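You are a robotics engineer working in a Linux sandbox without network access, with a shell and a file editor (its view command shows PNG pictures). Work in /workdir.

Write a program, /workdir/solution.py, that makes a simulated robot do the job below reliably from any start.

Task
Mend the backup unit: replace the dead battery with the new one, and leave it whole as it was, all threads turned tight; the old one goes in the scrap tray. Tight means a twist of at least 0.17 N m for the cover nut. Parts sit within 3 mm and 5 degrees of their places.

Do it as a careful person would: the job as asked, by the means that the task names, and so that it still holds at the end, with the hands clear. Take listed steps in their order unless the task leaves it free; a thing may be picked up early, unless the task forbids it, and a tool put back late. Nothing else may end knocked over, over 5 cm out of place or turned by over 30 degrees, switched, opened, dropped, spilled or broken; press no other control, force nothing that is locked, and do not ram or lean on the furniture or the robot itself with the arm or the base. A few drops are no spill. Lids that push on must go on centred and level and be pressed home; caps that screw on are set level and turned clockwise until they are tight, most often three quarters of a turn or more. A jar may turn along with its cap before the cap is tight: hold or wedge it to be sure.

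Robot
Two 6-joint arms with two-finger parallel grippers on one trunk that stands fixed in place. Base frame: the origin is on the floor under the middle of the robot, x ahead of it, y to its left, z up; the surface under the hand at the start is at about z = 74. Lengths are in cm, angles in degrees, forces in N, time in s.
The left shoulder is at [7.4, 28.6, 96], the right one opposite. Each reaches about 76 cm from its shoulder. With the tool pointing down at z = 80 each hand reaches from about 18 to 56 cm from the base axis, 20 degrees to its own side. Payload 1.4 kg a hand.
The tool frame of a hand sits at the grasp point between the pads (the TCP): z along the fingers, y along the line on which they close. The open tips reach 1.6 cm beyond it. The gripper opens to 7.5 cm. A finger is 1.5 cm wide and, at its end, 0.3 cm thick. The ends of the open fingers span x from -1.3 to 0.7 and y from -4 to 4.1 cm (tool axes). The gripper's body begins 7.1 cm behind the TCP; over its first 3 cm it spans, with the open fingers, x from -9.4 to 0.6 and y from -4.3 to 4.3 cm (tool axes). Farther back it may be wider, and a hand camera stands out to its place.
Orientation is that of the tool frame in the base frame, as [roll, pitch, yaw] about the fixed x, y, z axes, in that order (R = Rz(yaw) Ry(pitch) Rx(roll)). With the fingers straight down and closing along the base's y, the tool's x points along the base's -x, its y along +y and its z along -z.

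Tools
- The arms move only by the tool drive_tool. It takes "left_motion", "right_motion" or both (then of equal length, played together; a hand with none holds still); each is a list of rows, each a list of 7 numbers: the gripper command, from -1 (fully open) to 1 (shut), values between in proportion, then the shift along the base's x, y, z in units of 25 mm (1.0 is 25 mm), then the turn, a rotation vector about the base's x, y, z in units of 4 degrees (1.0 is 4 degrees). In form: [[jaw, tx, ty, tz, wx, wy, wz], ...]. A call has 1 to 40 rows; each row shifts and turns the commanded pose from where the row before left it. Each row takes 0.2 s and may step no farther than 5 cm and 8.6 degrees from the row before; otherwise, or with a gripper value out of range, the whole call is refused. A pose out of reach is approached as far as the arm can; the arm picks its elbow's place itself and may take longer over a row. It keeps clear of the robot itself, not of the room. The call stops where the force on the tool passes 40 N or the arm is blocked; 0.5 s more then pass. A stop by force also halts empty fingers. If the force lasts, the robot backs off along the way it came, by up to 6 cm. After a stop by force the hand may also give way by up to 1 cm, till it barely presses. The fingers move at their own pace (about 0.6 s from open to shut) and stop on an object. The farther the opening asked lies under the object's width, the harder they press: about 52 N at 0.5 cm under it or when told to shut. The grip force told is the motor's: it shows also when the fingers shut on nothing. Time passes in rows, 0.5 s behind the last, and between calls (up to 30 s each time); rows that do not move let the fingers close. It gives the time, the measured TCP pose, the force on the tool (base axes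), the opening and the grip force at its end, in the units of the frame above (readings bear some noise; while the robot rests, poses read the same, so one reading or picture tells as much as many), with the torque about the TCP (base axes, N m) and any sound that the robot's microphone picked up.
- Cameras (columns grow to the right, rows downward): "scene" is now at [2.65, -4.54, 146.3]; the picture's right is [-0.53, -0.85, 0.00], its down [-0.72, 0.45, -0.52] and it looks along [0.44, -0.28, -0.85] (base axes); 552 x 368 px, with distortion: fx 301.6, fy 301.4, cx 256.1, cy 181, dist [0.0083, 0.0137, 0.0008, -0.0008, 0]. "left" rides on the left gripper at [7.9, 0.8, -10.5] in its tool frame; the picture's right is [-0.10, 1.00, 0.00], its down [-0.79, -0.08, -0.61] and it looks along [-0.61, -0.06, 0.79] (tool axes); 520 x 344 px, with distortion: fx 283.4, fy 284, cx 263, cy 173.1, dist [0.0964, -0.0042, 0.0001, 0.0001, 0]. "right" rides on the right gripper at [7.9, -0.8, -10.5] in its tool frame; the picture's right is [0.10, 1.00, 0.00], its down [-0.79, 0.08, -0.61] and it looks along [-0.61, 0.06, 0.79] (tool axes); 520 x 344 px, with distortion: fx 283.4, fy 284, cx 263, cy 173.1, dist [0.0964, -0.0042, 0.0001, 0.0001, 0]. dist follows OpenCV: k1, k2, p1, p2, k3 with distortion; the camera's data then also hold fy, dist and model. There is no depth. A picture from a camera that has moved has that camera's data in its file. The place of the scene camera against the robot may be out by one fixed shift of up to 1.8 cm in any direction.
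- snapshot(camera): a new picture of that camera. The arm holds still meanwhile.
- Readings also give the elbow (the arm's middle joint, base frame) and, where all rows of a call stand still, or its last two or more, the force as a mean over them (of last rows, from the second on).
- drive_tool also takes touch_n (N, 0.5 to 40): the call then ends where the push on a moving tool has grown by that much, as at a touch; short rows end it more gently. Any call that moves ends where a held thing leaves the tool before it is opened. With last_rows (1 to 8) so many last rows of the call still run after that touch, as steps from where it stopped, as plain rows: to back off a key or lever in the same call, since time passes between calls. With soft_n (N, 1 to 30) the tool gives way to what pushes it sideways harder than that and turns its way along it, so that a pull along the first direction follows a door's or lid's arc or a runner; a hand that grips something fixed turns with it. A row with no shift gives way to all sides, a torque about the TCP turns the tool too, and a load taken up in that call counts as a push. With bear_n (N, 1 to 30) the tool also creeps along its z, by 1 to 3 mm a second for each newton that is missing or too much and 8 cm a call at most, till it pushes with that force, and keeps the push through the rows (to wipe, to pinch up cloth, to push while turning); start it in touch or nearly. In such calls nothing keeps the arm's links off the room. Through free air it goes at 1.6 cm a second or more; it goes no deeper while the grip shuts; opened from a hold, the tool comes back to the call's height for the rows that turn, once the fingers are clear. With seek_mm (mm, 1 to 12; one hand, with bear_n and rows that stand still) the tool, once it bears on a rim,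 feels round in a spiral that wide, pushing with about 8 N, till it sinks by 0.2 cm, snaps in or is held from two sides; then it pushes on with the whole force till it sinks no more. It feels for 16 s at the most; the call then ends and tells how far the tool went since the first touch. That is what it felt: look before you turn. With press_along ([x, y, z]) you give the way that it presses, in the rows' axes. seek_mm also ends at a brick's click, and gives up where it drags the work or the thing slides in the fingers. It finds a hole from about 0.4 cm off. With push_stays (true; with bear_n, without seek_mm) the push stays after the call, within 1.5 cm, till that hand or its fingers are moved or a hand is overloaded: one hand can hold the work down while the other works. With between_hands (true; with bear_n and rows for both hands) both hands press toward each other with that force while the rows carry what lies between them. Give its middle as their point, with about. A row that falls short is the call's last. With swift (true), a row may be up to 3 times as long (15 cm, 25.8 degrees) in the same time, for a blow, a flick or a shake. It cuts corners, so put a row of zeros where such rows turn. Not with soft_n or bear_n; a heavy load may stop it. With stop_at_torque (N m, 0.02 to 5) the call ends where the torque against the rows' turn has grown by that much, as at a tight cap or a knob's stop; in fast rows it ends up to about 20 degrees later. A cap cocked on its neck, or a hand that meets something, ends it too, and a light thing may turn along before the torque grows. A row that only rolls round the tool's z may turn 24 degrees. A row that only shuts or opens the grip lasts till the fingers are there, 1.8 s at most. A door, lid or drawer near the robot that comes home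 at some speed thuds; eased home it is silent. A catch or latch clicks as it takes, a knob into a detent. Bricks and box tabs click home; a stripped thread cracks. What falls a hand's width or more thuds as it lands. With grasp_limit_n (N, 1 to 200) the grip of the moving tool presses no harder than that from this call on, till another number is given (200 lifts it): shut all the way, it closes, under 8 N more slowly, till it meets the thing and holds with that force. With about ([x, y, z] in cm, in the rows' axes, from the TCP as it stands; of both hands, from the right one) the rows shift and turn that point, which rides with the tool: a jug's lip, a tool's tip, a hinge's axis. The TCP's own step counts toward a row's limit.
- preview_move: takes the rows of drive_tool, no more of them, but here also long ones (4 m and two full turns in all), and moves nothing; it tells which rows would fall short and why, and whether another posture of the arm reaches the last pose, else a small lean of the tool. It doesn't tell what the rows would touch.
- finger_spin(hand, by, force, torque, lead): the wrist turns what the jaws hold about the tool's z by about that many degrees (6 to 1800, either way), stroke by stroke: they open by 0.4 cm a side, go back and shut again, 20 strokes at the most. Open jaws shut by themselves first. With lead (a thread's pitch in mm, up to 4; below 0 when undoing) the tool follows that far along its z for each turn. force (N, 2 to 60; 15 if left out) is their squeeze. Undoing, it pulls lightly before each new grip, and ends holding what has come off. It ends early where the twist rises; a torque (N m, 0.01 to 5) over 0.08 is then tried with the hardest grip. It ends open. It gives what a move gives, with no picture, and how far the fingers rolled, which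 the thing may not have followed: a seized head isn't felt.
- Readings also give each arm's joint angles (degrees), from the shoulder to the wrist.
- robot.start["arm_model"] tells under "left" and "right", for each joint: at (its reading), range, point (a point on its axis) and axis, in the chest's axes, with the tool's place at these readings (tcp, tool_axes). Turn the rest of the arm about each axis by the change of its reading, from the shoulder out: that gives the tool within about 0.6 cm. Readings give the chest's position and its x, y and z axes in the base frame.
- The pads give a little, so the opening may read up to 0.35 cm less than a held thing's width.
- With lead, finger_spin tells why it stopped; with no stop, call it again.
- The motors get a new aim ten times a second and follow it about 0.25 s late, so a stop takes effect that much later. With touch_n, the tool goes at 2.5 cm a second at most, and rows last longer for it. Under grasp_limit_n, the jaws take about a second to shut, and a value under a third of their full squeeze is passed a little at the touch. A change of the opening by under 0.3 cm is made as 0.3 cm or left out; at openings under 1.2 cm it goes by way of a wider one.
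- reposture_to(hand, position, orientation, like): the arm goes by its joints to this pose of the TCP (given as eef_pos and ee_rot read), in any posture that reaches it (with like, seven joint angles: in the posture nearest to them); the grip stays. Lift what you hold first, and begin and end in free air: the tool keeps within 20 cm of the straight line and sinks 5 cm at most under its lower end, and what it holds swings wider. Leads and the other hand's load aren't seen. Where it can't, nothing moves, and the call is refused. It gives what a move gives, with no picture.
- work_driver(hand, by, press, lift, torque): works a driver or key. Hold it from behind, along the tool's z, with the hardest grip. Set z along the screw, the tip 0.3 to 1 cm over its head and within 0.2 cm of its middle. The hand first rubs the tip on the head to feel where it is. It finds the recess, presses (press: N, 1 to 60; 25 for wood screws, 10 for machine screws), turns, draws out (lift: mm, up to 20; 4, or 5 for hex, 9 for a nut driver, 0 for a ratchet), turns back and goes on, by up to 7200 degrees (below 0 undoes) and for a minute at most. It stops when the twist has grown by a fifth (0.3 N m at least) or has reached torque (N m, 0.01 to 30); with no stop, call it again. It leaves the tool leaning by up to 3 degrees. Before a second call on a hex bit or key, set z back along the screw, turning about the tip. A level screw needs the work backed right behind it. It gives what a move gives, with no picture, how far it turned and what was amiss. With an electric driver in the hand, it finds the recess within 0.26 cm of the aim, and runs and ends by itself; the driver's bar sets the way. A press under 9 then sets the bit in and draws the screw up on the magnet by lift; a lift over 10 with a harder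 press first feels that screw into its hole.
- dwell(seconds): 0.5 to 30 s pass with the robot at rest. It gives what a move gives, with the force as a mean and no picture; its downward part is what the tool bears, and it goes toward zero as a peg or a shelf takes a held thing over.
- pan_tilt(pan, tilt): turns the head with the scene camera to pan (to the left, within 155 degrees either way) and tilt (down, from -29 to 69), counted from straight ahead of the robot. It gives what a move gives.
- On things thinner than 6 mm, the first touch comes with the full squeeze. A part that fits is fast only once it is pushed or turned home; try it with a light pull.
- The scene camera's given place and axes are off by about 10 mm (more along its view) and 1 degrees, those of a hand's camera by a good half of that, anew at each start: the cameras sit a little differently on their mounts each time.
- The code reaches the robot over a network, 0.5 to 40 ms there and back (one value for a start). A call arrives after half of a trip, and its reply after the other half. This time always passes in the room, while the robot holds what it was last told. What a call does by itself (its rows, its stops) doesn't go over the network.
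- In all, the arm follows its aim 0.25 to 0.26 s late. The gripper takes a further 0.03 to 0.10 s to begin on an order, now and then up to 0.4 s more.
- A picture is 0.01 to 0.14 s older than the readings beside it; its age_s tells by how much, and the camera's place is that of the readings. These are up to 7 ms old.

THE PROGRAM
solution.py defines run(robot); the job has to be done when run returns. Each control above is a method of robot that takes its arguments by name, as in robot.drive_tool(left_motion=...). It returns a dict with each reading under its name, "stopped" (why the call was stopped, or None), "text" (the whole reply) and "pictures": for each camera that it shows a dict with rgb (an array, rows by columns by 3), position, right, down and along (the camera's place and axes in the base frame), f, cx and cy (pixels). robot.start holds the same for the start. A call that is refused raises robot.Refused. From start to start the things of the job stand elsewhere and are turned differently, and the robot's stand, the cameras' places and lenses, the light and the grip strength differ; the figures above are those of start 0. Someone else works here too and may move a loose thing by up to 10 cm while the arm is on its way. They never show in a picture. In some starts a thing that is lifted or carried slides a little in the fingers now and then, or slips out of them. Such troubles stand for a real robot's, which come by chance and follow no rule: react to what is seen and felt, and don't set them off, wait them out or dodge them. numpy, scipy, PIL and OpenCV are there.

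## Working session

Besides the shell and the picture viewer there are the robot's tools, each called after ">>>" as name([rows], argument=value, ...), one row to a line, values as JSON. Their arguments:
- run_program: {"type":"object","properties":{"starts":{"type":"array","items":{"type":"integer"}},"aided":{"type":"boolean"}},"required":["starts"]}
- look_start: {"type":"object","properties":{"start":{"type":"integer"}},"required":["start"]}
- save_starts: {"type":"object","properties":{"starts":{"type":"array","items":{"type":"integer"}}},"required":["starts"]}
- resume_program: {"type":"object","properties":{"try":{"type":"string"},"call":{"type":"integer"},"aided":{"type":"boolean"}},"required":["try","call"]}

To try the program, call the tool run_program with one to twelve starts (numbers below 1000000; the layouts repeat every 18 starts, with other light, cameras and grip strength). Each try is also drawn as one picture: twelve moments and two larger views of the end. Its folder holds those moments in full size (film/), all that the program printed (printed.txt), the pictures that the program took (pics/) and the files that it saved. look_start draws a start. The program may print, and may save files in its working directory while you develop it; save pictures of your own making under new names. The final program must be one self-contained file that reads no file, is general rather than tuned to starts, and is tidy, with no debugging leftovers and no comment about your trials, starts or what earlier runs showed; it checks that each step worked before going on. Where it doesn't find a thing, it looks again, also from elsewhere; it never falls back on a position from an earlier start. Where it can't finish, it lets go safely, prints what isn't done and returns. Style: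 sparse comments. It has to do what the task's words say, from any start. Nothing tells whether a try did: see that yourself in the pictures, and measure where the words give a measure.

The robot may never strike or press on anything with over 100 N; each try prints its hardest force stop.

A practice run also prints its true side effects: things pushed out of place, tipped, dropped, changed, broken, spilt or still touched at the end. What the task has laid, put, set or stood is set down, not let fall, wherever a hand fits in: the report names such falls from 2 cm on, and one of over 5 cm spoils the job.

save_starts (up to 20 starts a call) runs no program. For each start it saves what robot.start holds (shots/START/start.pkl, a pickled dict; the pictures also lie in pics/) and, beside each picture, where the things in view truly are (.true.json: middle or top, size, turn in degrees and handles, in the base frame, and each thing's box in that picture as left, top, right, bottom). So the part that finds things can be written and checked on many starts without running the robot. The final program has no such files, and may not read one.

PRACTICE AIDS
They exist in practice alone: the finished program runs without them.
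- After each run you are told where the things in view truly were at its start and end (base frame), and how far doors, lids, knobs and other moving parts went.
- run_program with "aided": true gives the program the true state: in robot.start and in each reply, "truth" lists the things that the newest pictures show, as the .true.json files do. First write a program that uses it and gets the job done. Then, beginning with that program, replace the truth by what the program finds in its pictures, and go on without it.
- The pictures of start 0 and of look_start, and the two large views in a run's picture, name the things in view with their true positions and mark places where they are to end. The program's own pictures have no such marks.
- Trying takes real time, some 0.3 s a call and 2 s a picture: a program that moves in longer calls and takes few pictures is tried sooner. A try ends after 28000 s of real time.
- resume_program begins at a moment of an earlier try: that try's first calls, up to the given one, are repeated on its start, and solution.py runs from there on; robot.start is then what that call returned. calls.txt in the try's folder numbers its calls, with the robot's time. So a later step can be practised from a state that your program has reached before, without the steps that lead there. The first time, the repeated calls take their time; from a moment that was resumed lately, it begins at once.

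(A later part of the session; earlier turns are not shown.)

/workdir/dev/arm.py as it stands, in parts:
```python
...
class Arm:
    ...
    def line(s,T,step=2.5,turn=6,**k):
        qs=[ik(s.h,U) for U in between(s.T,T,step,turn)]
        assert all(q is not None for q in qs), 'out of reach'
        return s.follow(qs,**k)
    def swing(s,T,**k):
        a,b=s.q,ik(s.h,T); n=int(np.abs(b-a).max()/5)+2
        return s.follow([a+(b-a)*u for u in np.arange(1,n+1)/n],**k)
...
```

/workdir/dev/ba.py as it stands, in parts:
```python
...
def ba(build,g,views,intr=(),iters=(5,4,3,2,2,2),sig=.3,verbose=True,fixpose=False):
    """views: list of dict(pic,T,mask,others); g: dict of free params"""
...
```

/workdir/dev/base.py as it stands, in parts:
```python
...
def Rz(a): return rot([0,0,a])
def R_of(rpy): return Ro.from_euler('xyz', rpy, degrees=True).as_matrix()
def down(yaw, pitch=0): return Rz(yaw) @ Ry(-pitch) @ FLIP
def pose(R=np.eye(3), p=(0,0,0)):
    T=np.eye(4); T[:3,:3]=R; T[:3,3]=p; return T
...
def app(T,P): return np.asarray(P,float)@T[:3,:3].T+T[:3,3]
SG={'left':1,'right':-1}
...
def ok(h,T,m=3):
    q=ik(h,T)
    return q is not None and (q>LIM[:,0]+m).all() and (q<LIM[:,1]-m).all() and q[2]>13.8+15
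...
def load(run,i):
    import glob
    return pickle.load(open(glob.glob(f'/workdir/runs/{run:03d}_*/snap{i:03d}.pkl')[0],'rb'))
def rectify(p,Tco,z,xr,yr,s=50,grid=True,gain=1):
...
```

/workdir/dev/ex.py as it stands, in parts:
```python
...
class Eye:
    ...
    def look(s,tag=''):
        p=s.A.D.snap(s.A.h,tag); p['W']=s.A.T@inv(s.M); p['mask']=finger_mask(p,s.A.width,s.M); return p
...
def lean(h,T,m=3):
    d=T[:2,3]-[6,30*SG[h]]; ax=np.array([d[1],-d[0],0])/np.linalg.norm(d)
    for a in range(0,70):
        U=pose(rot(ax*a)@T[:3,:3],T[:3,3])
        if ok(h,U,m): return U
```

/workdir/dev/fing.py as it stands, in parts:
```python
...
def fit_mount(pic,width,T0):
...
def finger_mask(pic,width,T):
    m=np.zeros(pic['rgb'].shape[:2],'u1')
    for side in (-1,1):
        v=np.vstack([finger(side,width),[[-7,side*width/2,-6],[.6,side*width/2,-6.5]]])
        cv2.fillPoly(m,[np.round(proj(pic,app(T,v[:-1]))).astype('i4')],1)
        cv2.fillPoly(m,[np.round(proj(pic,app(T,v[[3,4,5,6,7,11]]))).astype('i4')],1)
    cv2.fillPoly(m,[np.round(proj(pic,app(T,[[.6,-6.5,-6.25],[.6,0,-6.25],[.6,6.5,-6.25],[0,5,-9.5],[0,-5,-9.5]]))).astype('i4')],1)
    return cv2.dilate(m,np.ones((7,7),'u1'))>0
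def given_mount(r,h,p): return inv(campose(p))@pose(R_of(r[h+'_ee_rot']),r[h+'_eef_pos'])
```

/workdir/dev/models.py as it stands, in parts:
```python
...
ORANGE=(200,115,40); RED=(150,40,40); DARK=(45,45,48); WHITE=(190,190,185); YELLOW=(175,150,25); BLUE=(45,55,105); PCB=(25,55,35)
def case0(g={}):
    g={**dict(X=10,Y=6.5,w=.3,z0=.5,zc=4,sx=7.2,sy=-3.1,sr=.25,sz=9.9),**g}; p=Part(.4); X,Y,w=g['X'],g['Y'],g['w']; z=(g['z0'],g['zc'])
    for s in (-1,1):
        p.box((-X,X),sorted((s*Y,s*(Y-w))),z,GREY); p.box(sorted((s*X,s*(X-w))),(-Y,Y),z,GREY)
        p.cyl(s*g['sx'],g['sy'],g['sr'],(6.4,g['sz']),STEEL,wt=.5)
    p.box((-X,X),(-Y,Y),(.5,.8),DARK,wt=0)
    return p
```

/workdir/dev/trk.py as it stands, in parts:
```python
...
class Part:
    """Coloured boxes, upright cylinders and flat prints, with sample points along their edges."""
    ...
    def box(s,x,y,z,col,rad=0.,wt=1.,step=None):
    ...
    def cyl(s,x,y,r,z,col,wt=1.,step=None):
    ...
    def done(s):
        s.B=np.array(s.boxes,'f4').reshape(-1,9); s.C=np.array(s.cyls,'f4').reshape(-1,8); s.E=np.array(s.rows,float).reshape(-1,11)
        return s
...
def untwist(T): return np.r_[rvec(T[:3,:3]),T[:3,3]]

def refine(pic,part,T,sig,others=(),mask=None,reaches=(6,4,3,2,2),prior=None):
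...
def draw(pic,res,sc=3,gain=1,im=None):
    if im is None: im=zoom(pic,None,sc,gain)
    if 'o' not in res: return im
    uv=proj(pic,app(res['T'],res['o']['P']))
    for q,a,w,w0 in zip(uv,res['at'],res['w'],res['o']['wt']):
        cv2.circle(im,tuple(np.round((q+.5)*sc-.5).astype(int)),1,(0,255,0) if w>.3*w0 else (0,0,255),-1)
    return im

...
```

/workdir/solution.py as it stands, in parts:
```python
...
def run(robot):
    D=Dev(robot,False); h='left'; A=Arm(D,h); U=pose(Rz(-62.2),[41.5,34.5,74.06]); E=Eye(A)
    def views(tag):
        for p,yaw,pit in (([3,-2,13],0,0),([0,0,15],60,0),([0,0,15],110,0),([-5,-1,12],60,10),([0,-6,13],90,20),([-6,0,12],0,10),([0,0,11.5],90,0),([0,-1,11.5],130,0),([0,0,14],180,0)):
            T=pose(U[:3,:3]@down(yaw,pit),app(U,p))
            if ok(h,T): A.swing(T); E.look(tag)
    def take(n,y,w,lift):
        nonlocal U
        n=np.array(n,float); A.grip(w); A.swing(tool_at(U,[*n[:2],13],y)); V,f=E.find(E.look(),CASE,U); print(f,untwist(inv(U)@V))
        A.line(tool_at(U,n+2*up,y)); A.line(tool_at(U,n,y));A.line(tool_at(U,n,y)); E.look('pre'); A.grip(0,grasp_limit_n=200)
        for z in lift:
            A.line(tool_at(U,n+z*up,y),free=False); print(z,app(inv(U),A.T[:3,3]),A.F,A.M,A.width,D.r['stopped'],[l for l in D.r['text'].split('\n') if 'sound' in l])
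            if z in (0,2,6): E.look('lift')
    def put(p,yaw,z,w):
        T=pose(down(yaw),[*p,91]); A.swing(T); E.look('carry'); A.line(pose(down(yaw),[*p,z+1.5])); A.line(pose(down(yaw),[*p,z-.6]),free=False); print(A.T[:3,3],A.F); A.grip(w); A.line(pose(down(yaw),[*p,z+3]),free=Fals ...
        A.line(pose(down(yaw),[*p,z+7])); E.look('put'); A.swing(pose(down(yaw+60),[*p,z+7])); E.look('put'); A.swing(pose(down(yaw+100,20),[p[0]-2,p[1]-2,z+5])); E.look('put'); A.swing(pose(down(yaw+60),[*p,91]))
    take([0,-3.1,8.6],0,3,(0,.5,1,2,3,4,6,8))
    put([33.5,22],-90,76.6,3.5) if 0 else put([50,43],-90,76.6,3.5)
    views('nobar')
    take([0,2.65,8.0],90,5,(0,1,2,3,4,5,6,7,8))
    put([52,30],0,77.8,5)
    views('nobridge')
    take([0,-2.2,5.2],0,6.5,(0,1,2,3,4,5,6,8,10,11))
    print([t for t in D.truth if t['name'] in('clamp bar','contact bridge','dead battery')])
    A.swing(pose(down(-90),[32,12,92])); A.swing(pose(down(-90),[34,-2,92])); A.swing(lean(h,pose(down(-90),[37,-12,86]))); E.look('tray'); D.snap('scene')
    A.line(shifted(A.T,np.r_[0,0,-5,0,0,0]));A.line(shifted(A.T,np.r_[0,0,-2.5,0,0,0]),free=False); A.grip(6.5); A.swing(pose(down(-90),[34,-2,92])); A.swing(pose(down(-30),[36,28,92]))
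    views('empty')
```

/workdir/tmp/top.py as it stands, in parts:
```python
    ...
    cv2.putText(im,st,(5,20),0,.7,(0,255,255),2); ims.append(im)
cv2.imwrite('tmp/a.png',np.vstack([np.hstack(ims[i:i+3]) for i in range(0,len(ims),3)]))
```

>>> resume_program(try="013_start4", call=153, aided=true)

```text
start 4: the program crashed; ended at 382 s after 72 calls; force stops 0; side effects: ups bridge is still touched; picture: runs/014_start4/film.png
truly, at the start (base frame, cm): backup unit case middle [41.5, 34.4, 78.9], turned -62.0 degrees; new battery middle [56.4, 0.7, 76.8], turned -168.0 degrees; backup unit cover middle [41.5, 34.4, 81.5], turned -62.0 degrees; cover nut middle [35.4, 39.4, 83.6], turned -62.0 degrees; cover nut middle [42.0, 26.6, 83.6], turned -62.0 degrees; scrap tray top [40.5, -16.5, 74.4], turned -88.0 degrees; scrap tray middle [40.5, -16.5, 75.7], turned -88.0 degrees; folded orange t-shirt middle [50.7, -47.7, 76.9], turned -89.0 degrees; folded orange t-shirt middle [52.5, -48.4, 74.9], turned -91.0 degrees
truly, at the end (base frame, cm): backup unit case middle [41.4, 34.4, 78.9], turned -62.0 degrees; new battery middle [56.4, 0.7, 76.8], turned -168.0 degrees; clamp bar middle [50.1, 43.0, 75.2], turned -90.0 degrees; backup unit cover middle [40.0, 9.0, 77.5], turned -90.0 degrees; contact bridge middle [42.6, 35.1, 88.2], turned -63.0 degrees; cover nut middle [51.0, 15.4, 74.8], turned -37.0 degrees; cover nut middle [51.9, 20.3, 74.8], turned -10.0 degrees; dead battery middle [39.5, 33.4, 77.6], turned -62.0 degrees; scrap tray top [40.5, -16.5, 74.4], turned -88.0 degrees; scrap tray middle [40.5, -16.5, 75.7], turned -88.0 degrees; folded orange t-shirt middle [50.7, -47.7, 76.9], turned -89.0 degrees;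 folded orange t-shirt middle [52.5, -48.4, 74.9], turned -91.0 degrees; screen cloth middle [53.2, 70.2, 74.3], its own corners [[43.7, 59.5, 74.3], [63.4, 60.6, 74.3], [62.3, 80.4, 74.3], [42.6, 79.3, 74.3]], 100% lying open
mount fit 0.80
0.618122447130137 [-0.23  0.96 -0.19  0.02  0.01  0.08]
0 [-0.06 -3.02  8.58] [ 1.2 -1.   0.8] [0.05 0.03 0.11] 1.29 None []
0.5 [-0.01 -3.15  9.24] [-0.8 -0.1 -4.6] [ 0.05 -0.07  0.09] 1.29 None []
1 [ 0.02 -3.13  9.88] [-1.4  1.1 -3.2] [-0.01 -0.06 -0.03] 1.29 None []
2 [-0.04 -3.09 10.89] [-1.2  0.4 -3.6] [ 0.09 -0.12  0.01] 1.29 None []
3 [ 0.   -3.06 11.91] [-0.6  0.3 -1.9] [-0.05 -0.05  0.02] 1.29 None []
4 [ 0.12 -2.92 12.9 ] [-0.7 -0.8 -2.7] [ 0.05 -0.06  0.03] 1.29 None []
6 [ 0.09 -2.88 14.96] [-1.5  0.5 -4. ] [-0.07 -0.1  -0.04] 1.29 None []
8 [ 0.03 -2.88 16.81] [-0.9  0.1 -2.6] [ 0.03 -0.09  0.04] 1.29 None []
[50.07 43.13 76.65] [2.8 1.6 4.9]
0.5964448650149763 [ 0.39 -0.81 -0.27 -0.04 -0.13  0.12]
0 [0.02 2.55 7.95] [ 0.8  1.4 -1.1] [-0.11 -0.03  0.04] 3.5 None []
1 [-0.1   2.62  8.44] [ 0.1 -0.3 -3.8] [-0.03 -0.09  0.02] 3.5 None []
2 [0.08 2.66 9.93] [-2.3  0.  -2.6] [-0.03 -0.04  0.04] 3.5 None []
3 [-0.15  2.8  10.91] [-0.9 -1.  -3. ] [ 0.01 -0.08  0.03] 3.5 None []
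4 [-0.01  2.66 11.7 ] [-1.  -0.8 -2.8] [ 0.   -0.09 -0.03] 3.5 None []
5 [ 0.03  2.66 12.81] [-2.6  0.2 -3.6] [-0.02 -0.12 -0.04] 3.5 None []
6 [-0.04  2.7  13.84] [-5.4 -1.2 -3.6] [-0.02 -0.13  0.  ] 3.5 None []
7 [ 0.04  2.71 14.85] [-1.   0.6 -4.6] [-0.03 -0.11 -0.06] 3.5 None []
8 [-0.14  2.93 16.01] [ 3.7  1.5 -0.9] [ 0.    0.   -0.04] 3.5 None []
Traceback (most recent call last):
  File "solution.py", line 24, in run
    put([52,30],0,77.8,5)
    ~~~^^^^^^^^^^^^^^^^^^
  File "solution.py", line 18, in put
    T=pose(down(yaw),[*p,91]); A.swing(T); E.look('carry'); A.line(pose(down(yaw),[*p,z+1.5])); A.line(pose(down(yaw),[*p,z-.6]),free=False); print(A.T[:3,3],A.F); A.grip(w); A.line(pose(down(yaw),[*p,z+3]),free=False); E.look('put')
                               ~~~~~~~^^^
  File "/workdir/dev/arm.py", line 58, in swing
    a,b=s.q,ik(s.h,T); n=int(np.abs(b-a).max()/5)+2
                                    ~^~
TypeError: unsupported operand type(s) for -: 'NoneType' and 'float'
```

```bash
cd /workdir; tail -1 runs/014_start4/calls.txt; python - <<'E'
s=open('solution.py').read()
s=s.replace("A.swing(T); E.look('carry'); A.line(","A.swing(lean(h,T)); E.look('carry'); A.swing(lean(h,pose(down(yaw),[*p,z+5]))); A.line(")
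s=s.replace("A.swing(pose(down(yaw+60),[*p,z+7]))","A.swing(lean(h,pose(down(yaw+60),[*p,z+7])))").replace("A.swing(pose(down(yaw+60),[*p,91]))","A.swing(lean(h,pose(down(yaw+60),[*p,91])))").replace("A.line(pose(down(yaw),[*p,z+7]))","A.swing(lean(h,pose(down(yaw),[*p,z+7])))")
a=s.index("    take([0,-3.1"); b=s.index("    put([52,30]")
s=s[:a]+s[b:]
s=s.replace("put([52,30],0,77.8,5)","put([54,28],0,77.8,5)")
open('solution.py','w').write(s)
E
```

```text
225 381.6 s drive_tool
```

>>> resume_program(try="014_start4", call=225, aided=true)

```text
start 4: the program ran to its end; ended at 496 s after 83 calls; force stops 0; side effects: none; picture: runs/015_start4/film.png
truly, at the start (base frame, cm): backup unit case middle [41.5, 34.4, 78.9], turned -62.0 degrees; new battery middle [56.4, 0.7, 76.8], turned -168.0 degrees; backup unit cover middle [41.5, 34.4, 81.5], turned -62.0 degrees; cover nut middle [35.4, 39.4, 83.6], turned -62.0 degrees; cover nut middle [42.0, 26.6, 83.6], turned -62.0 degrees; scrap tray top [40.5, -16.5, 74.4], turned -88.0 degrees; scrap tray middle [40.5, -16.5, 75.7], turned -88.0 degrees; folded orange t-shirt middle [50.7, -47.7, 76.9], turned -89.0 degrees; folded orange t-shirt middle [52.5, -48.4, 74.9], turned -91.0 degrees
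truly, at the end (base frame, cm): backup unit case middle [41.4, 34.4, 78.9], turned -62.0 degrees; new battery middle [56.4, 0.7, 76.8], turned -168.0 degrees; clamp bar middle [50.1, 43.0, 75.2], turned -90.0 degrees; backup unit cover middle [40.0, 9.0, 77.5], turned -90.0 degrees; contact bridge middle [54.6, 28.6, 76.4], turned -90.0 degrees; cover nut middle [51.0, 15.4, 74.8], turned -37.0 degrees; cover nut middle [51.9, 20.3, 74.8], turned -10.0 degrees; dead battery middle [35.7, -16.9, 77.2], turned -87.0 degrees; scrap tray top [40.5, -16.4, 74.4], turned -89.0 degrees; scrap tray middle [40.5, -16.4, 75.7], turned -89.0 degrees; folded orange t-shirt middle [50.7, -47.7, 76.9], turned -89.0 degrees; folded orange t-shirt middle [52.5, -48.4, 74.9], turned -91.0 degrees; screen cloth middle [53.2, 70.2, 74.3], its own corners [[43.7, 59.5, 74.3], [63.4, 60.6, 74.3], [62.3, 80.4, 74.3], [42.6, 79.3, 74.3]], 100% lying open
mount fit 0.81
[53.69 28.17 79.34] [10.1 -1.2  9.9]
0.7904623622990863 [ 0.45  0.88 -0.06 -0.17 -0.01 -0.08]
0 [-0.27 -2.33  5.04] [-5.2 -0.9 -6.7] [ 0.06 -0.03 -0.01] 4.3 None []
1 [-0.01 -2.44  5.44] [ 0.1  1.3 -8.6] [ 0.03 -0.07 -0.05] 4.3 None []
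2 [-0.15 -2.23  6.59] [ 5.4  1.1 -8.7] [-0.06  0.02  0.01] 4.3 None []
3 [ 0.02 -2.24  7.61] [-6.4 -0.7 -6.7] [ 0.1  -0.08  0.02] 4.3 None []
4 [ 0.05 -2.2   8.37] [ 2.2  0.7 -9.8] [ 0.11 -0.08 -0.06] 4.3 None []
5 [ 0.09 -2.14  9.44] [-0.8 -0.3 -9.6] [ 0.05 -0.09 -0.05] 4.3 None []
6 [ 0.06 -2.17 10.41] [ 0.2  0.4 -8.7] [ 0.06 -0.03  0.  ] 4.3 None []
8 [ 0.05 -2.01 12.46] [ 1.8 -0.6 -8. ] [ 0.09 -0.07  0.06] 4.3 None []
10 [ 0.09 -2.01 14.52] [ 0.4 -0.7 -8.2] [ 0.07 -0.06 -0.01] 4.3 None []
11 [ 0.08 -1.97 15.41] [  1.   -0.6 -10.2] [ 0.09 -0.09 -0.01] 4.3 None []
[{'name': 'clamp bar', 'centre': [50.1, 43.0, 75.2], 'size': [16.4, 1.8, 2.4], 'yaw': -90.0, 'tilt': 0, 'foot_top_z': [74.0, 76.4]}, {'name': 'contact bridge', 'centre': [54.6, 28.6, 76.4], 'size': [8.4, 4.8, 4.0], 'yaw': -90.0, 'tilt': 90, 'foot_top_z': [74.0, 78.8]}, {'name': 'dead battery', 'centre': [39.9, 33.3, 87.9], 'size': [9.7, 4.3, 5.6], 'yaw': -62.0, 'tilt': 0, 'foot_top_z': [85.1, 90.7]}]
```

```bash
cd /workdir; python - <<'E'
import sys,glob; sys.path.insert(0,'/workdir/dev')
from base import *
for r in (14,15):
    print(r,[(i,load(r,i)['tag']) for i in range(len(glob.glob(f'runs/{r:03d}_*/snap*.pkl')))])
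E
cat > tmp/ms.py <<'E'
import sys; sys.path.insert(0,'/workdir/dev')
from base import *
cols=int(sys.argv[1]); sc=float(sys.argv[2]); ims=[]
for a in sys.argv[3:]:
    r,i=map(int,a.split(':')); e=load(r,i); im=(255*(e['pic']['rgb'][:,:,::-1]/255.)**.7).astype('u1')
    if e['cam']!='scene': im=im[::-1,::-1]
    im=np.ascontiguousarray(cv2.resize(im,(int(520*sc),int(344*sc)),interpolation=cv2.INTER_CUBIC)); cv2.putText(im,a,(5,16),0,.5,(0,255,255),1); ims.append(im)
while len(ims)%cols: ims.append(ims[0]*0)
cv2.imwrite('tmp/a.png',np.vstack([np.hstack(ims[i:i+cols]) for i in range(0,len(ims),cols)]))
E
```

```text
14 [(0, 'mount'), (1, ''), (2, 'pre'), (3, 'lift'), (4, 'lift'), (5, 'lift'), (6, 'carry'), (7, 'put'), (8, 'put'), (9, 'put'), (10, 'put'), (11, 'nobar'), (12, 'nobar'), (13, 'nobar'), (14, 'nobar'), (15, 'nobar'), (16, 'nobar'), (17, 'nobar'), (18, 'nobar'), (19, 'nobar'), (20, ''), (21, 'pre'), (22, 'lift'), (23, 'lift'), (24, 'lift')]
15 [(0, 'mount'), (1, 'carry'), (2, 'put'), (3, 'put'), (4, 'put'), (5, 'put'), (6, 'nobridge'), (7, 'nobridge'), (8, 'nobridge'), (9, 'nobridge'), (10, 'nobridge'), (11, 'nobridge'), (12, 'nobridge'), (13, 'nobridge'), (14, 'nobridge'), (15, ''), (16, 'pre'), (17, 'lift'), (18, 'lift'), (19, 'lift'), (20, 'tray'), (21, ''), (22, 'empty'), (23, 'empty'), (24, 'empty'), (25, 'empty'), (26, 'empty'), (27, 'empty'), (28, 'empty'), (29, 'empty'), (30, 'empty')]
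```

```bash
cd /workdir; python tmp/ms.py 3 1 14:2 14:5 14:10 14:15 14:21 14:24 15:1 15:3 15:5 15:12 15:16 15:19 15:23 15:26 15:29
```

```text
(no output)
```

View /workdir/tmp/a.png

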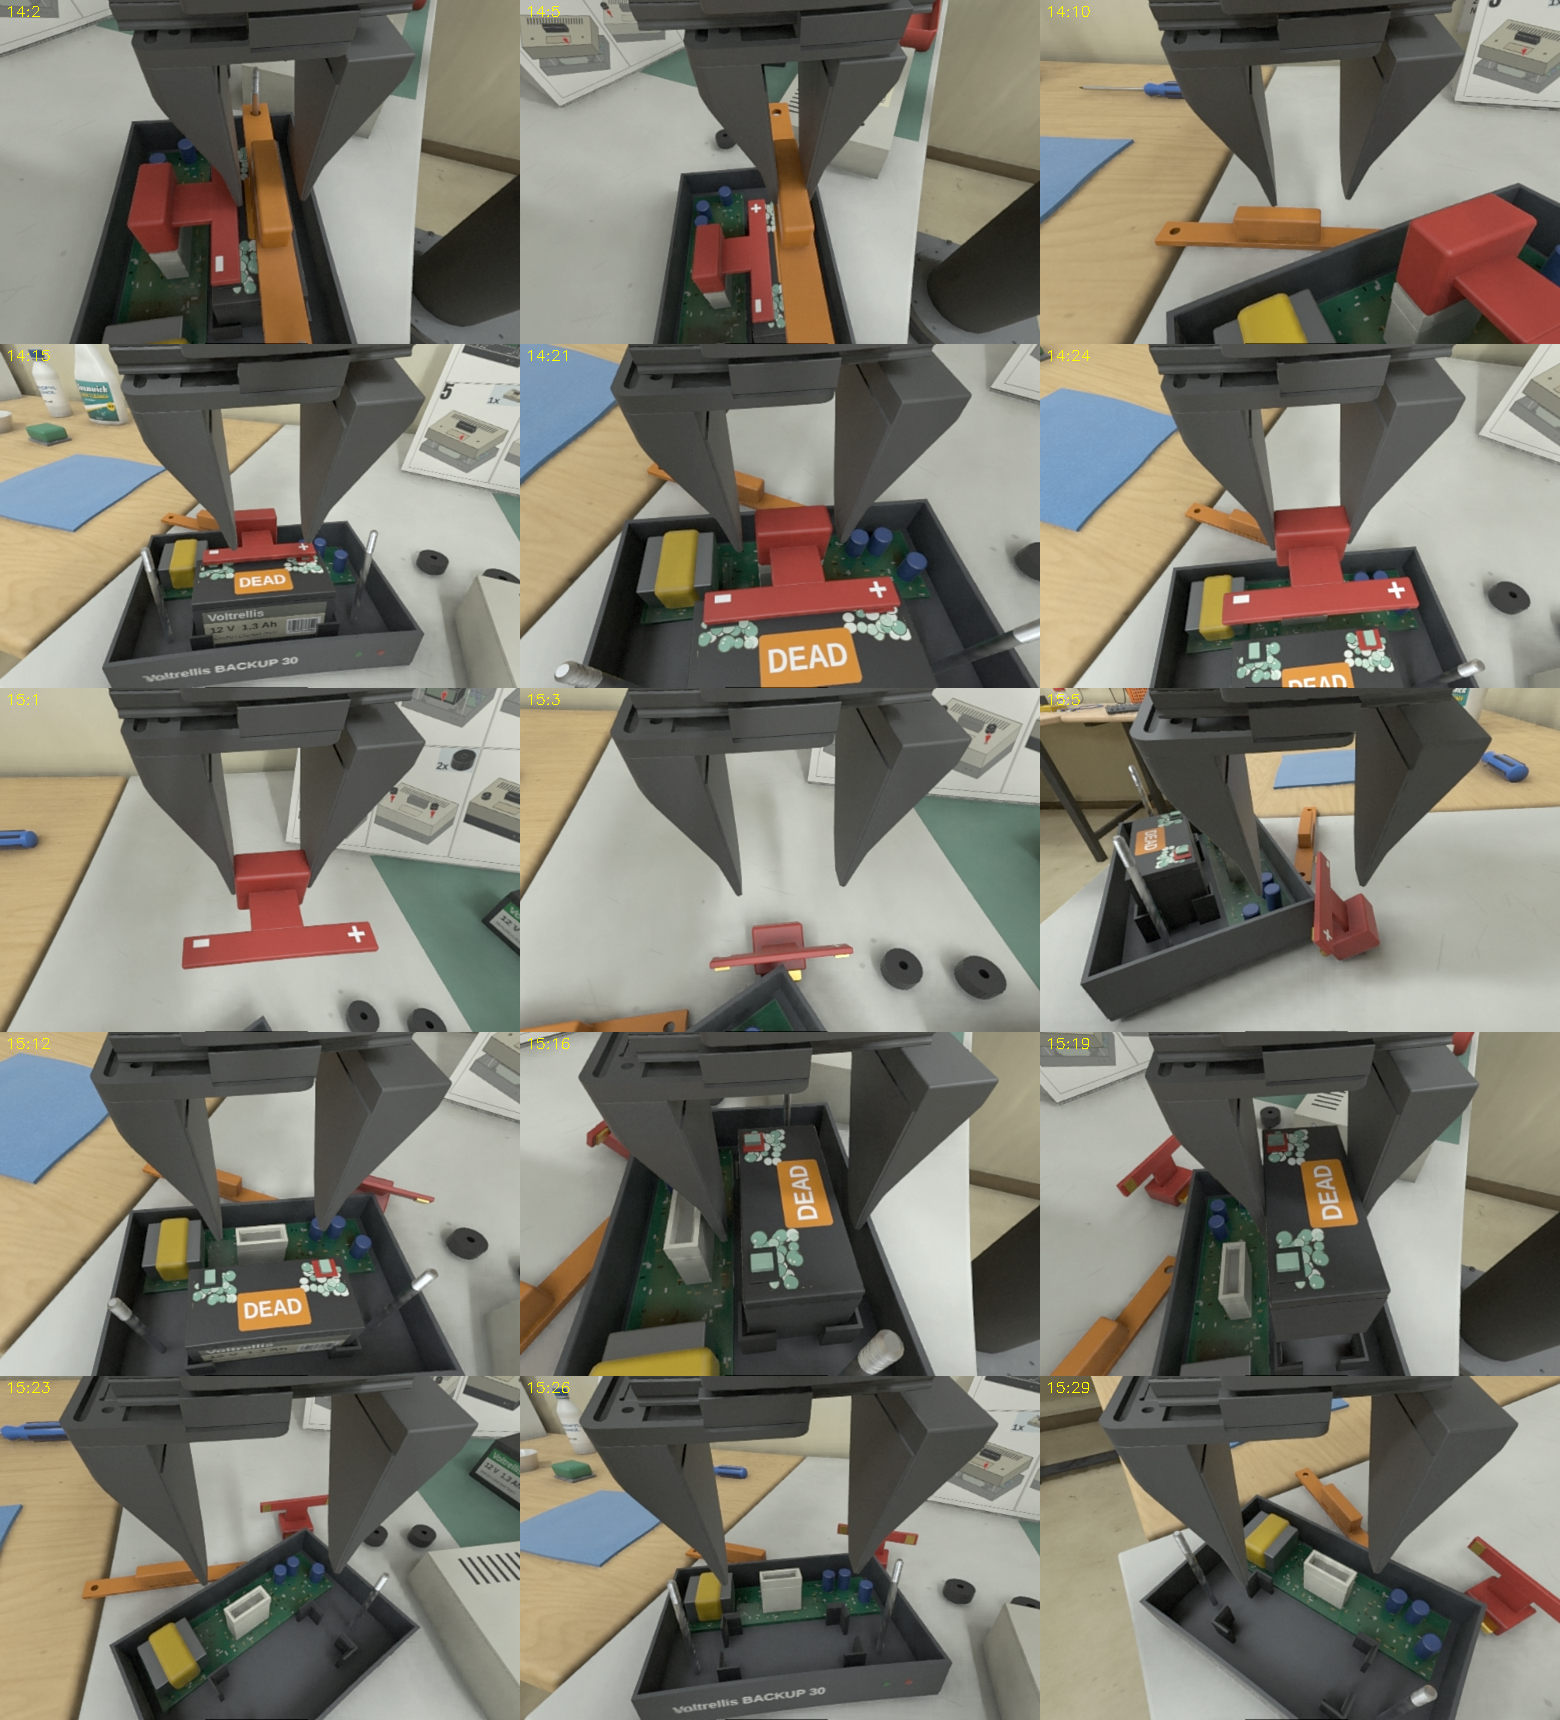

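```bash
cd /workdir; cat > dev/lay.py <<'E'
from base import *
LAY={0:((49.4,-6.7,-157),(31.5,-49.3,148),(14.4,-50.8,-140)),1:((49.9,37.2,-91),(58.3,1.0,-102),(50.8,-18.9,-72)),2:((50.8,20.7,-62),(56.7,1.4,-100),(41.3,-10.6,-83)),
3:((52.1,17.9,-73),(70.9,-13.6,-85),(50.9,-23.6,-93)),4:((41.5,34.4,-62),(56.4,.7,-168),(40.5,-16.5,-88)),5:((49.9,29.5,-61),(70.7,-4.6,-3),(53.2,-22.2,-122)),
6:((55.4,23.2,-117),(71.9,-11.1,-25),(52.9,-24.1,-107)),7:((49.1,10.2,-73),(73.8,11.2,-47),(70.2,-6.9,-34)),8:((53,13.8,-66),(59.2,-5.5,-91),(44.8,-17.2,-86)),
9:((47.5,28.3,-134),(66.1,-9.1,-129),(60.4,-26.3,-84)),10:((53.8,20.4,-148),(59.6,.3,-72),(42.3,-15.9,-84)),11:((42.2,29.3,-112),(54.7,-5,151),(47.3,-23.1,-67)),
12:((48,23.2,-36),(59.6,-4.9,-94),(50.7,-20.4,-96)),13:((50.9,18.8,-74),(68.5,.2,-119),(60,-21.7,-92)),14:((55.3,17.8,-112),(73,-1.5,-92),(63.1,-17.1,-88)),
15:((46.5,18.6,-97),(69.4,9.7,-44),(66.8,-13,-50)),16:((48.7,30.8,-122),(63.7,-7.1,-77),(47.1,-17.4,-99)),17:((52.5,19.7,-72),(71.9,-8.2,147),(53.6,-26.1,-88))}
def P(x,z=74): return pose(Rz(x[2]),[x[0],x[1],z])
E
python - <<'E'
import sys; sys.path.insert(0,'/workdir/dev')
from lay import *
def at(U,p,yaw,pit): return pose(U[:3,:3]@down(yaw,pit),app(U,p))
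def mint(h,U,p,yaws,lifts,mx=75):
    for pit in sorted(range(-40,mx,5),key=abs):
        for y in yaws:
            if all(ok(h,at(U,np.add(p,[0,0,l]),y,pit)) for l in lifts): return pit
    return None
def stroke(h,U,p,pit):
    g=np.array([ok(h,at(U,p,y,pit)) and ok(h,at(U,np.add(p,[0,0,1.5]),y,pit)) for y in range(-180,540,5)]); best=c=0
    for v in g: c=c+1 if v else 0; best=max(best,c)
    return min(best*5,240)
for k,(u,b,t) in LAY.items():
    U,B=P(u),P(b); s='%2d'%k
    for h in SG:
        d=lambda p:np.hypot(p[0]-6,p[1]-30*SG[h])
        s+=' || %s u%.0f'%(h[0],d(u))
        if d(u)<66:
            for sx in (-1,1): s+=' n%.0f:'%d(app(U,[7.2*sx,-3.1,0]))+'/'.join(str(stroke(h,U,[7.2*sx,-3.1,10.9],pit)) for pit in (0,15,30))
            s+=' cov %s bar %s br %s/%s bat %s'%(mint(h,U,[0,0,10.9],(0,180),(0,6.5)),mint(h,U,[0,-3.1,8.6],(0,180),(0,4.5)),mint(h,U,[0,2.65,8],(90,-90),(0,4)),mint(h,U,[0,2.65,8.6],(0,180),(0,4)),mint(h,U,[0,-2.2,5],(0,180),(0,4)))
        s+=' new%.0f %s tray%.0f'%(d(b),mint(h,B,[0,0,4],(0,180),(0,)),d(t))
    print(s)
E
```

```text
 0 || l u57 n58:0/0/75 n51:30/170/170 cov -35 bar -10 br 35/60 bat -10 new83 None tray81 || r u49 n57:0/0/90 n43:240/225/215 cov 15 bar 10 br 0/10 bat 5 new32 0 tray22
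 1 || l u44 n43:240/225/215 n41:240/230/215 cov 0 bar 0 br 5/0 bat 0 new60 None tray66 || r u80 new61 40 tray46
 2 || l u46 n39:240/225/215 n49:65/230/190 cov 5 bar 0 br 5/0 bat 0 new58 None tray54 || r u68 new60 40 tray40
 3 || l u48 n41:240/225/215 n49:50/215/185 cov -10 bar 0 br 10/-5 bat 0 new78 None tray70 || r u66 new67 None tray45
 4 || l u36 n31:240/225/205 n36:240/230/210 cov 0 bar 0 br 0/0 bat 0 new58 30 tray58 || r u74 new59 30 tray37
 5 || l u44 n38:240/230/210 n45:240/225/215 cov 0 bar 0 br 0/0 bat 0 new73 None tray70 || r u74 new70 60 tray48
 6 || l u50 n50:45/205/180 n45:240/230/210 cov -5 bar 0 br 15/-5 bat 0 new78 None tray72 || r u73 new69 70 tray47
 7 || l u47 n40:240/230/210 n50:35/195/175 cov 10 bar 0 br 10/5 bat 0 new70 70 tray74 || r u59 n60:0/0/0 n53:0/0/145 cov 65 bar -20 br 40/None bat -20 new79 None tray68
 8 || l u50 n43:240/230/215 n53:5/35/150 cov 15 bar 0 br 15/15 bat 0 new64 70 tray61 || r u64 n64:0/0/0 n59:0/0/30 cov None bar None br 50/None bat None new59 -35 tray41
 9 || l u42 n45:240/230/215 n35:240/230/210 cov 0 bar 0 br 0/0 bat 0 new72 None tray78 || r u72 new64 45 tray55
10 || l u49 n52:10/95/155 n41:240/230/210 cov 10 bar 0 br 10/10 bat 0 new61 40 tray59 || r u69 new62 None tray39
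11 || l u36 n37:240/230/210 n31:240/225/205 cov 0 bar 0 br 0/0 bat 0 new60 30 tray67 || r u69 new55 20 tray42
12 || l u43 n35:240/230/210 n48:75/225/195 cov 0 bar 0 br 0/0 bat 0 new64 None tray67 || r u68 new59 -30 tray46
13 || l u46 n40:240/230/210 n48:80/225/195 cov -5 bar 0 br 5/0 bat 0 new69 None tray75 || r u66 new69 65 tray55
14 || l u51 n49:50/220/185 n47:90/225/205 cov None bar 0 br 20/None bat 0 new74 None tray74 || r u69 new73 None tray59
15 || l u42 n38:240/230/210 n41:240/225/215 cov 0 bar 0 br 0/0 bat 0 new67 50 tray74 || r u63 n68:0/0/0 n56:0/0/115 cov 50 bar 40 br 70/50 bat 40 new75 None tray63
16 || l u43 n45:240/230/210 n36:240/230/210 cov 0 bar 0 br 0/0 bat 0 new69 None tray63 || r u74 new62 None tray43
17 || l u48 n42:240/230/215 n49:55/220/185 cov -5 bar 0 br 10/0 bat 0 new76 None tray74 || r u68 new69 None tray48
```

```bash
cd /workdir; cat > tmp/v.py <<'E'
import sys,glob; sys.path.insert(0,'/workdir/dev')
from ex import *
from ba import ba
U=pose(Rz(-62.2),[41.5,34.5,74.06]); V={}
e=load(13,0); M,f=fit_mount(e['pic'],e['r']['left_width'],given_mount(e['r'],'left',e['pic']))
CASE=case0().done()
for r,idx in ((13,range(17,28)),(14,range(0,25)),(15,range(0,31))):
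    for i in idx:
        e=load(r,i); p=e['pic']
        if e['cam']!='left': continue
        Tt=pose(R_of(e['r']['left_ee_rot']),e['r']['left_eef_pos']); W=Tt@inv(M); mask=finger_mask(p,e['r']['left_width'],M)
        res=refine(p,CASE,inv(W)@U,(1,1,1,.3,.3,.3),(),mask,(6,4,3,2,2))
        V[r,i]=dict(pic=p,T=res['T'],mask=mask,tag=e['tag'],W=W,M=M,fit=res['fit'],n=res['n'],truth=e['truth'])
        if e['tag'] in('empty','inside'): print(r,i,e['tag'],'%.2f'%res['fit'],res['n'],untwist(inv(U)@W@res['T']))
pickle.dump(V,open('tmp/V.pkl','wb'))
vs=[v for v in V.values() if v['tag'] in('empty','nobridge','nobar')]
ba(lambda g:case0(g).done(),dict(Y=6.5,w=.3,z0=.5,sx=7.2,sy=-3.1,sr=.25,sz=9.9),vs)
v=V[15,28]; ims=[rectify(v['pic'],v['T'],z,(-11,11),(-7,7),38,gain=1.8) for z in (.8,5)]
v=V[15,22]; ims2=[rectify(v['pic'],v['T'],z,(-11,11),(-7,7),38,gain=1.8) for z in (.8,5)]
cv2.imwrite('tmp/a.png',np.vstack([np.hstack(ims),np.hstack(ims2)]))
print(inv(V[15,28]['T'])[:3,3],inv(V[15,22]['T'])[:3,3])
E
python tmp/v.py
```

```text
13 17 inside 0.46 275 [ 0.15  0.28  0.07 -0.16  0.18  0.11]
13 18 inside 0.65 205 [ 0.2   0.33 -0.15  0.11  0.03  0.03]
13 19 inside 0.59 326 [ 0.19  0.91  0.24 -0.13 -0.02 -0.03]
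13 20 inside 0.48 288 [ 0.57  0.53 -0.06 -0.19 -0.02 -0.13]
13 21 inside 0.52 355 [ 0.52 -0.16  0.08 -0.05  0.06 -0.05]
13 22 inside 0.72 445 [ 0.49  0.84  0.43 -0.23  0.14 -0.01]
13 23 inside 0.71 184 [ 0.29  0.35 -0.3  -0.15 -0.04  0.12]
13 24 inside 0.49 346 [ 0.51  0.55  0.09 -0.08  0.01 -0.15]
13 25 inside 0.69 422 [ 0.72  1.06 -0.09 -0.12 -0.07  0.15]
13 26 inside 0.56 346 [ 0.52  0.44  0.21 -0.17  0.05 -0.09]
13 27 inside 0.76 199 [-0.11  0.64 -0.03 -0.36 -0.   -0.1 ]
15 22 empty 0.78 200 [ 0.45  0.35  0.17 -0.01  0.05 -0.01]
15 23 empty 0.70 278 [ 0.09  1.11  0.22 -0.24 -0.06 -0.08]
15 24 empty 0.64 268 [ 0.75  0.4  -0.03 -0.11 -0.01 -0.11]
15 25 empty 0.58 324 [-0.55  0.82  0.28 -0.11  0.01 -0.04]
15 26 empty 0.62 406 [ 1.05  0.58  0.26 -0.12  0.01  0.18]
15 27 empty 0.48 350 [ 0.82  0.65  0.4  -0.12  0.01 -0.11]
15 28 empty 0.61 241 [ 0.42  0.62 -0.01 -0.16 -0.06  0.11]
15 29 empty 0.65 298 [ 0.23  0.47  0.19 -0.1  -0.02 -0.08]
15 30 empty 0.47 213 [ 0.4   0.46  0.25 -0.13  0.01  0.3 ]
rms 0.892 w 2131
rms 0.728 w 2100
rms 0.588 w 1943
rms 0.299 w 1414
rms 0.238 w 1620
rms 0.218 w 1711
Y=6.481(0.003), w=0.275(0.001), z0=0.487(0.008), sx=7.254(0.004), sy=-3.056(0.006), sr=0.244(0.001), sz=9.846(0.010)
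[-1.56 -7.97 22.49] [-5.05 -0.   23.32]
```

View /workdir/tmp/a.png

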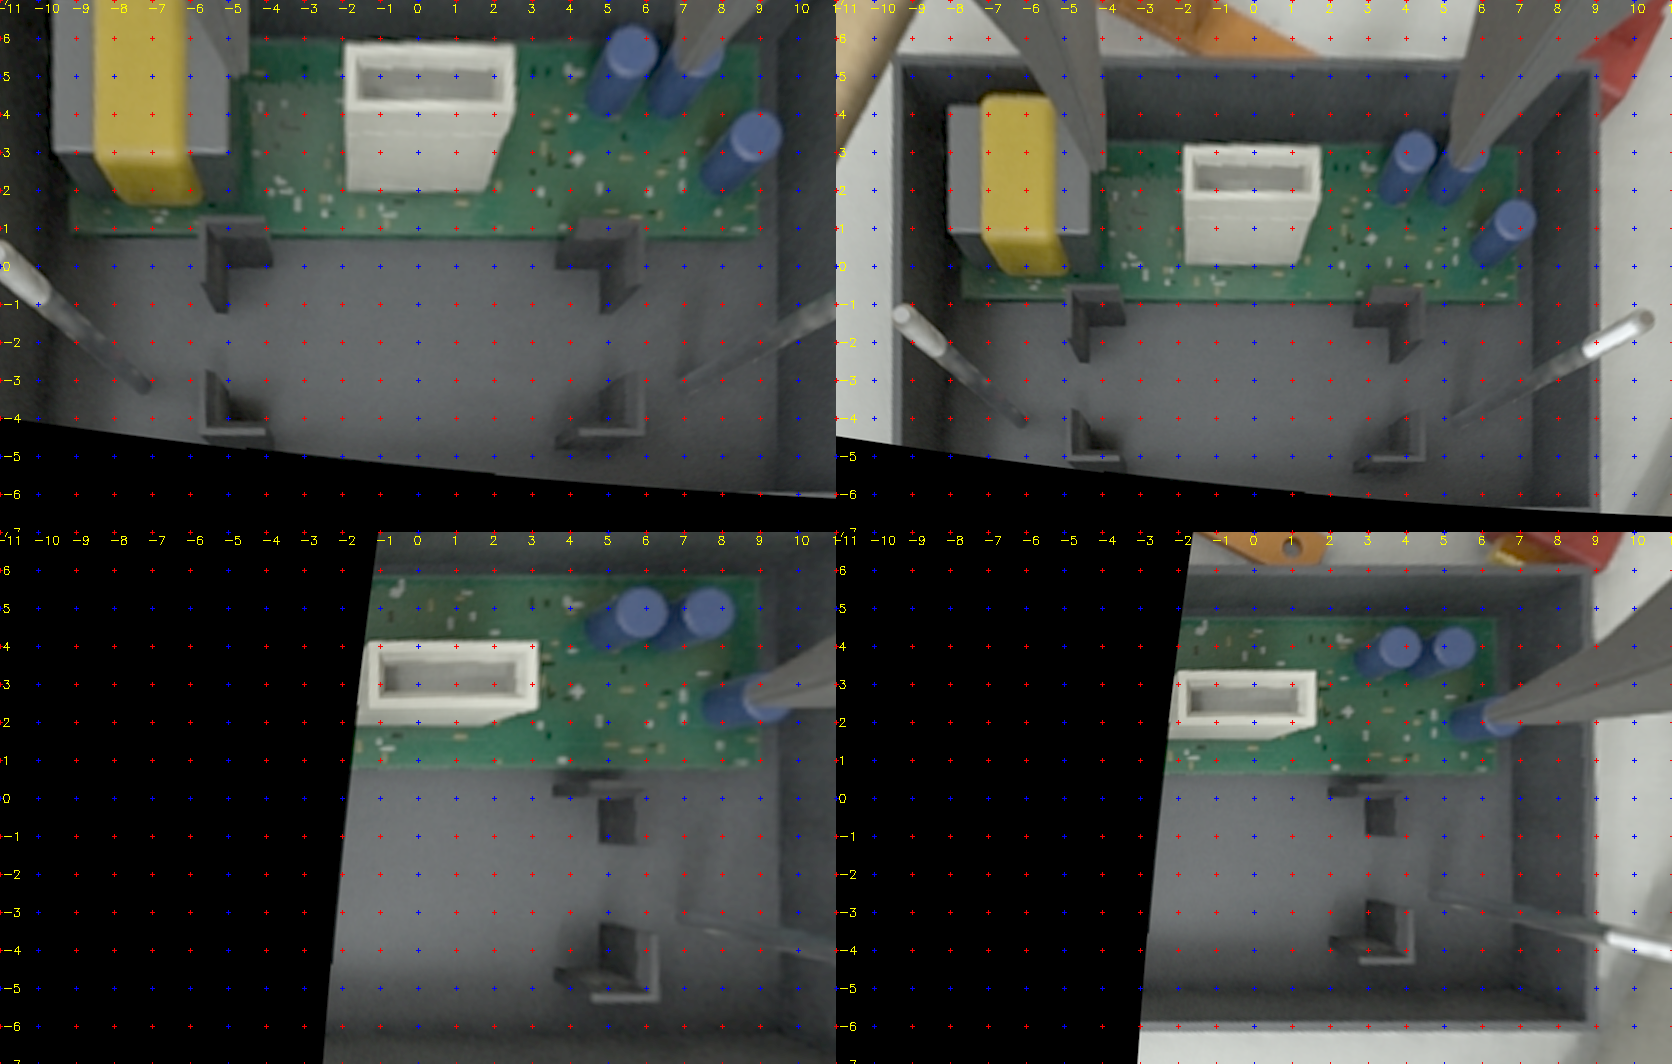

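```bash
cd /workdir; cat >> dev/models.py <<'E'
GC=dict(Y=6.5,w=.28,z0=.5,zc=4,sx=7.2,sy=-3.1,sr=.25,sz=9.9,px=9,py0=.7,py1=5.8,pz=1.,tx0=-8.4,tx1=-4.6,ty0=1.9,ty1=5.1,tz=3.6,cx0=-7.5,cx1=-5.5,cy0=1.5,cy1=5.5,cz=4.,
  a0=5.,b0=4.4,a1=6.5,b1=4.4,a2=7.8,b2=2.4,kr=.58,kz=3.,ox=1.8,oy0=1.9,oy1=3.35,oz=5.,ow=.25,bx=4.95,by0=-4.45,by1=.05,bw=.2,bl=1.3,bz=2.7,fz=.8)
def case(g={},p=None):
    g={**GC,**g}; p=p or Part(.4); X,Y,w=10,g['Y'],g['w']; z=(g['z0'],g['zc']); G=lambda *k:[g[x] for x in k]
    for s in (-1,1):
        p.box((-X,X),sorted((s*Y,s*(Y-w))),z,GREY); p.box(sorted((s*X,s*(X-w))),(-Y,Y),z,GREY)
        p.cyl(s*g['sx'],g['sy'],g['sr'],(g['fz'],g['sz']),STEEL,wt=.5)
        for y,t in ((g['by0'],-1),(g['by1'],1)):
            p.box(sorted((s*g['bx'],s*(g['bx']+g['bw']))),sorted((y+t*g['bw'],y-t*g['bl'])),G('fz','bz'),DARK,step=.3)
            p.box(sorted((s*(g['bx']-g['bl']),s*(g['bx']+g['bw']))),sorted((y+t*g['bw'],y)),G('fz','bz'),DARK,step=.3)
        p.box(sorted((s*g['ox'],s*(g['ox']-g['ow']))),G('oy0','oy1'),G('pz','oz'),WHITE,step=.25)
    p.box((-g['ox'],g['ox']),(g['oy0'],g['oy0']+g['ow']),G('pz','oz'),WHITE,step=.25); p.box((-g['ox'],g['ox']),(g['oy1']-g['ow'],g['oy1']),G('pz','oz'),WHITE,step=.25)
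    p.box((-X,X),(-Y,Y),(.5,g['fz']),GREY,wt=0)
    p.box((-g['px'],g['px']),G('py0','py1'),(g['pz']-.04,g['pz']),PCB)
    p.box(G('tx0','tx1'),G('ty0','ty1'),G('pz','tz'),GREY); p.box(G('cx0','cx1'),G('cy0','cy1'),(1.3,g['cz']),YELLOW,rad=.3,step=.3)
    for i in '012': p.cyl(g['a'+i],g['b'+i],g['kr'],G('pz','kz'),BLUE,step=.3)
    return p
GB=dict(rX=8.2,ry=-3.1,rY=.9,rz0=6.,rz1=6.5,rgx=2.5,rgy=.65,rgz=8.4,rh=.36,rx=0.)
def bar(g={},p=None):
    g={**GB,**g}; p=p or Part(.3); y=g['ry']; x=g['rx']
    p.box((x-g['rX'],x+g['rX']),(y-g['rY'],y+g['rY']),(g['rz0'],g['rz1']),ORANGE); p.box((x-g['rgx'],x+g['rgx']),(y-g['rgy'],y+g['rgy']),(g['rz1'],g['rgz']),ORANGE,rad=.15)
    for s in (-1,1): p.cyl(x+s*7.2,y,g['rh'],(g['rz1'],g['rz1']+.01),BLACK,step=.15)
    return p
GR=dict(gx=1.75,gy0=1.85,gy1=3.4,gz0=5.,gz1=8.2,ax=1.1,az0=6.45,az1=6.9,qx=4.2,qy0=-1.4,qy1=-.2,qz0=6.45,qz1=6.9,ux=0.)
def bridge(g={},p=None):
    g={**GR,**g}; p=p or Part(.25); G=lambda *k:[g[x] for x in k]; x=g['ux']
    p.box((x-g['gx'],x+g['gx']),G('gy0','gy1'),G('gz0','gz1'),RED,rad=.15); p.box((x-g['ax'],x+g['ax']),G('qy1','gy0'),G('az0','az1'),RED); p.box((x-g['qx'],x+g['qx']),G('qy0','qy1'),G('qz0','qz1'),RED)
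    return p
def dead(g={},p=None):
    g={**dict(dx=4.85,dy0=-4.35,dy1=-.05,dz=6.,lx=1.6,ly0=-3.9,ly1=-1.9),**g}; p=p or Part(.3)
    p.box((-g['dx'],g['dx']),(g['dy0'],g['dy1']),(.8,g['dz']),BLACK); p.box((-g['lx'],g['lx']),(g['ly0'],g['ly1']),(g['dz'],g['dz']+.01),ORANGE)
    return p
E
cat > tmp/v2.py <<'E'
import sys,glob; sys.path.insert(0,'/workdir/dev')
from ex import *
from ba import ba
V=pickle.load(open('tmp/V.pkl','rb'))
vs=[v for v in V.values() if v['tag']=='empty']
g,_=ba(lambda g:case(g).done(),{k:v for k,v in GC.items() if k not in('Y','zc')},vs,iters=(7,6,5,4,4,3,3,2,2,2),verbose=False)
pickle.dump((V,g),open('tmp/V2.pkl','wb'))
M=case(g).done(); ims=[]
for k in ((15,23),(15,26),(15,27),(15,29)):
    v=V[k]; r=refine(v['pic'],M,v['T'],(1,1,1,.3,.3,.3),(),v['mask']); print(r['fit']); ims.append(draw(v['pic'],r,2.4,1.8)[::-1,::-1][380:,150:1050])
cv2.imwrite('tmp/a.png',np.vstack([np.hstack(ims[:2]),np.hstack(ims[2:])]))
E
python tmp/v2.py
```

```text
w=0.049(0.005), z0=0.182(0.013), sx=7.268(0.005), sy=-3.083(0.006), sr=0.251(0.002), sz=9.637(0.012), px=8.852(0.016), py0=0.650(0.006), py1=5.733(0.009), pz=1.081(0.010), tx0=-8.587(0.007), tx1=-4.562(0.005), ty0=1.662(0.008), ty1=5.304(0.011), tz=3.583(0.010), cx0=-7.638(0.005), cx1=-5.494(0.006), cy0=1.377(0.005), cy1=5.592(0.008), cz=3.812(0.010), a0=5.032(0.004), b0=4.439(0.007), a1=6.624(0.006), b1=4.435(0.008), a2=8.030(0.006), b2=2.426(0.007), kr=0.578(0.002), kz=3.024(0.011), ox=1.812(0.002), oy0=1.978(0.005), oy1=3.363(0.005), oz=4.942(0.007), ow=-0.002(0.003), bx=4.971(0.003), by0=-4.415(0.005), by1=0.072(0.005), bw=0.333(0.003), bl=1.215(0.003), bz=2.699(0.010), fz=0.665(0.010)
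0.6131683916463673
0.5911268650309794
0.503954893577081
0.6582025081011251
```

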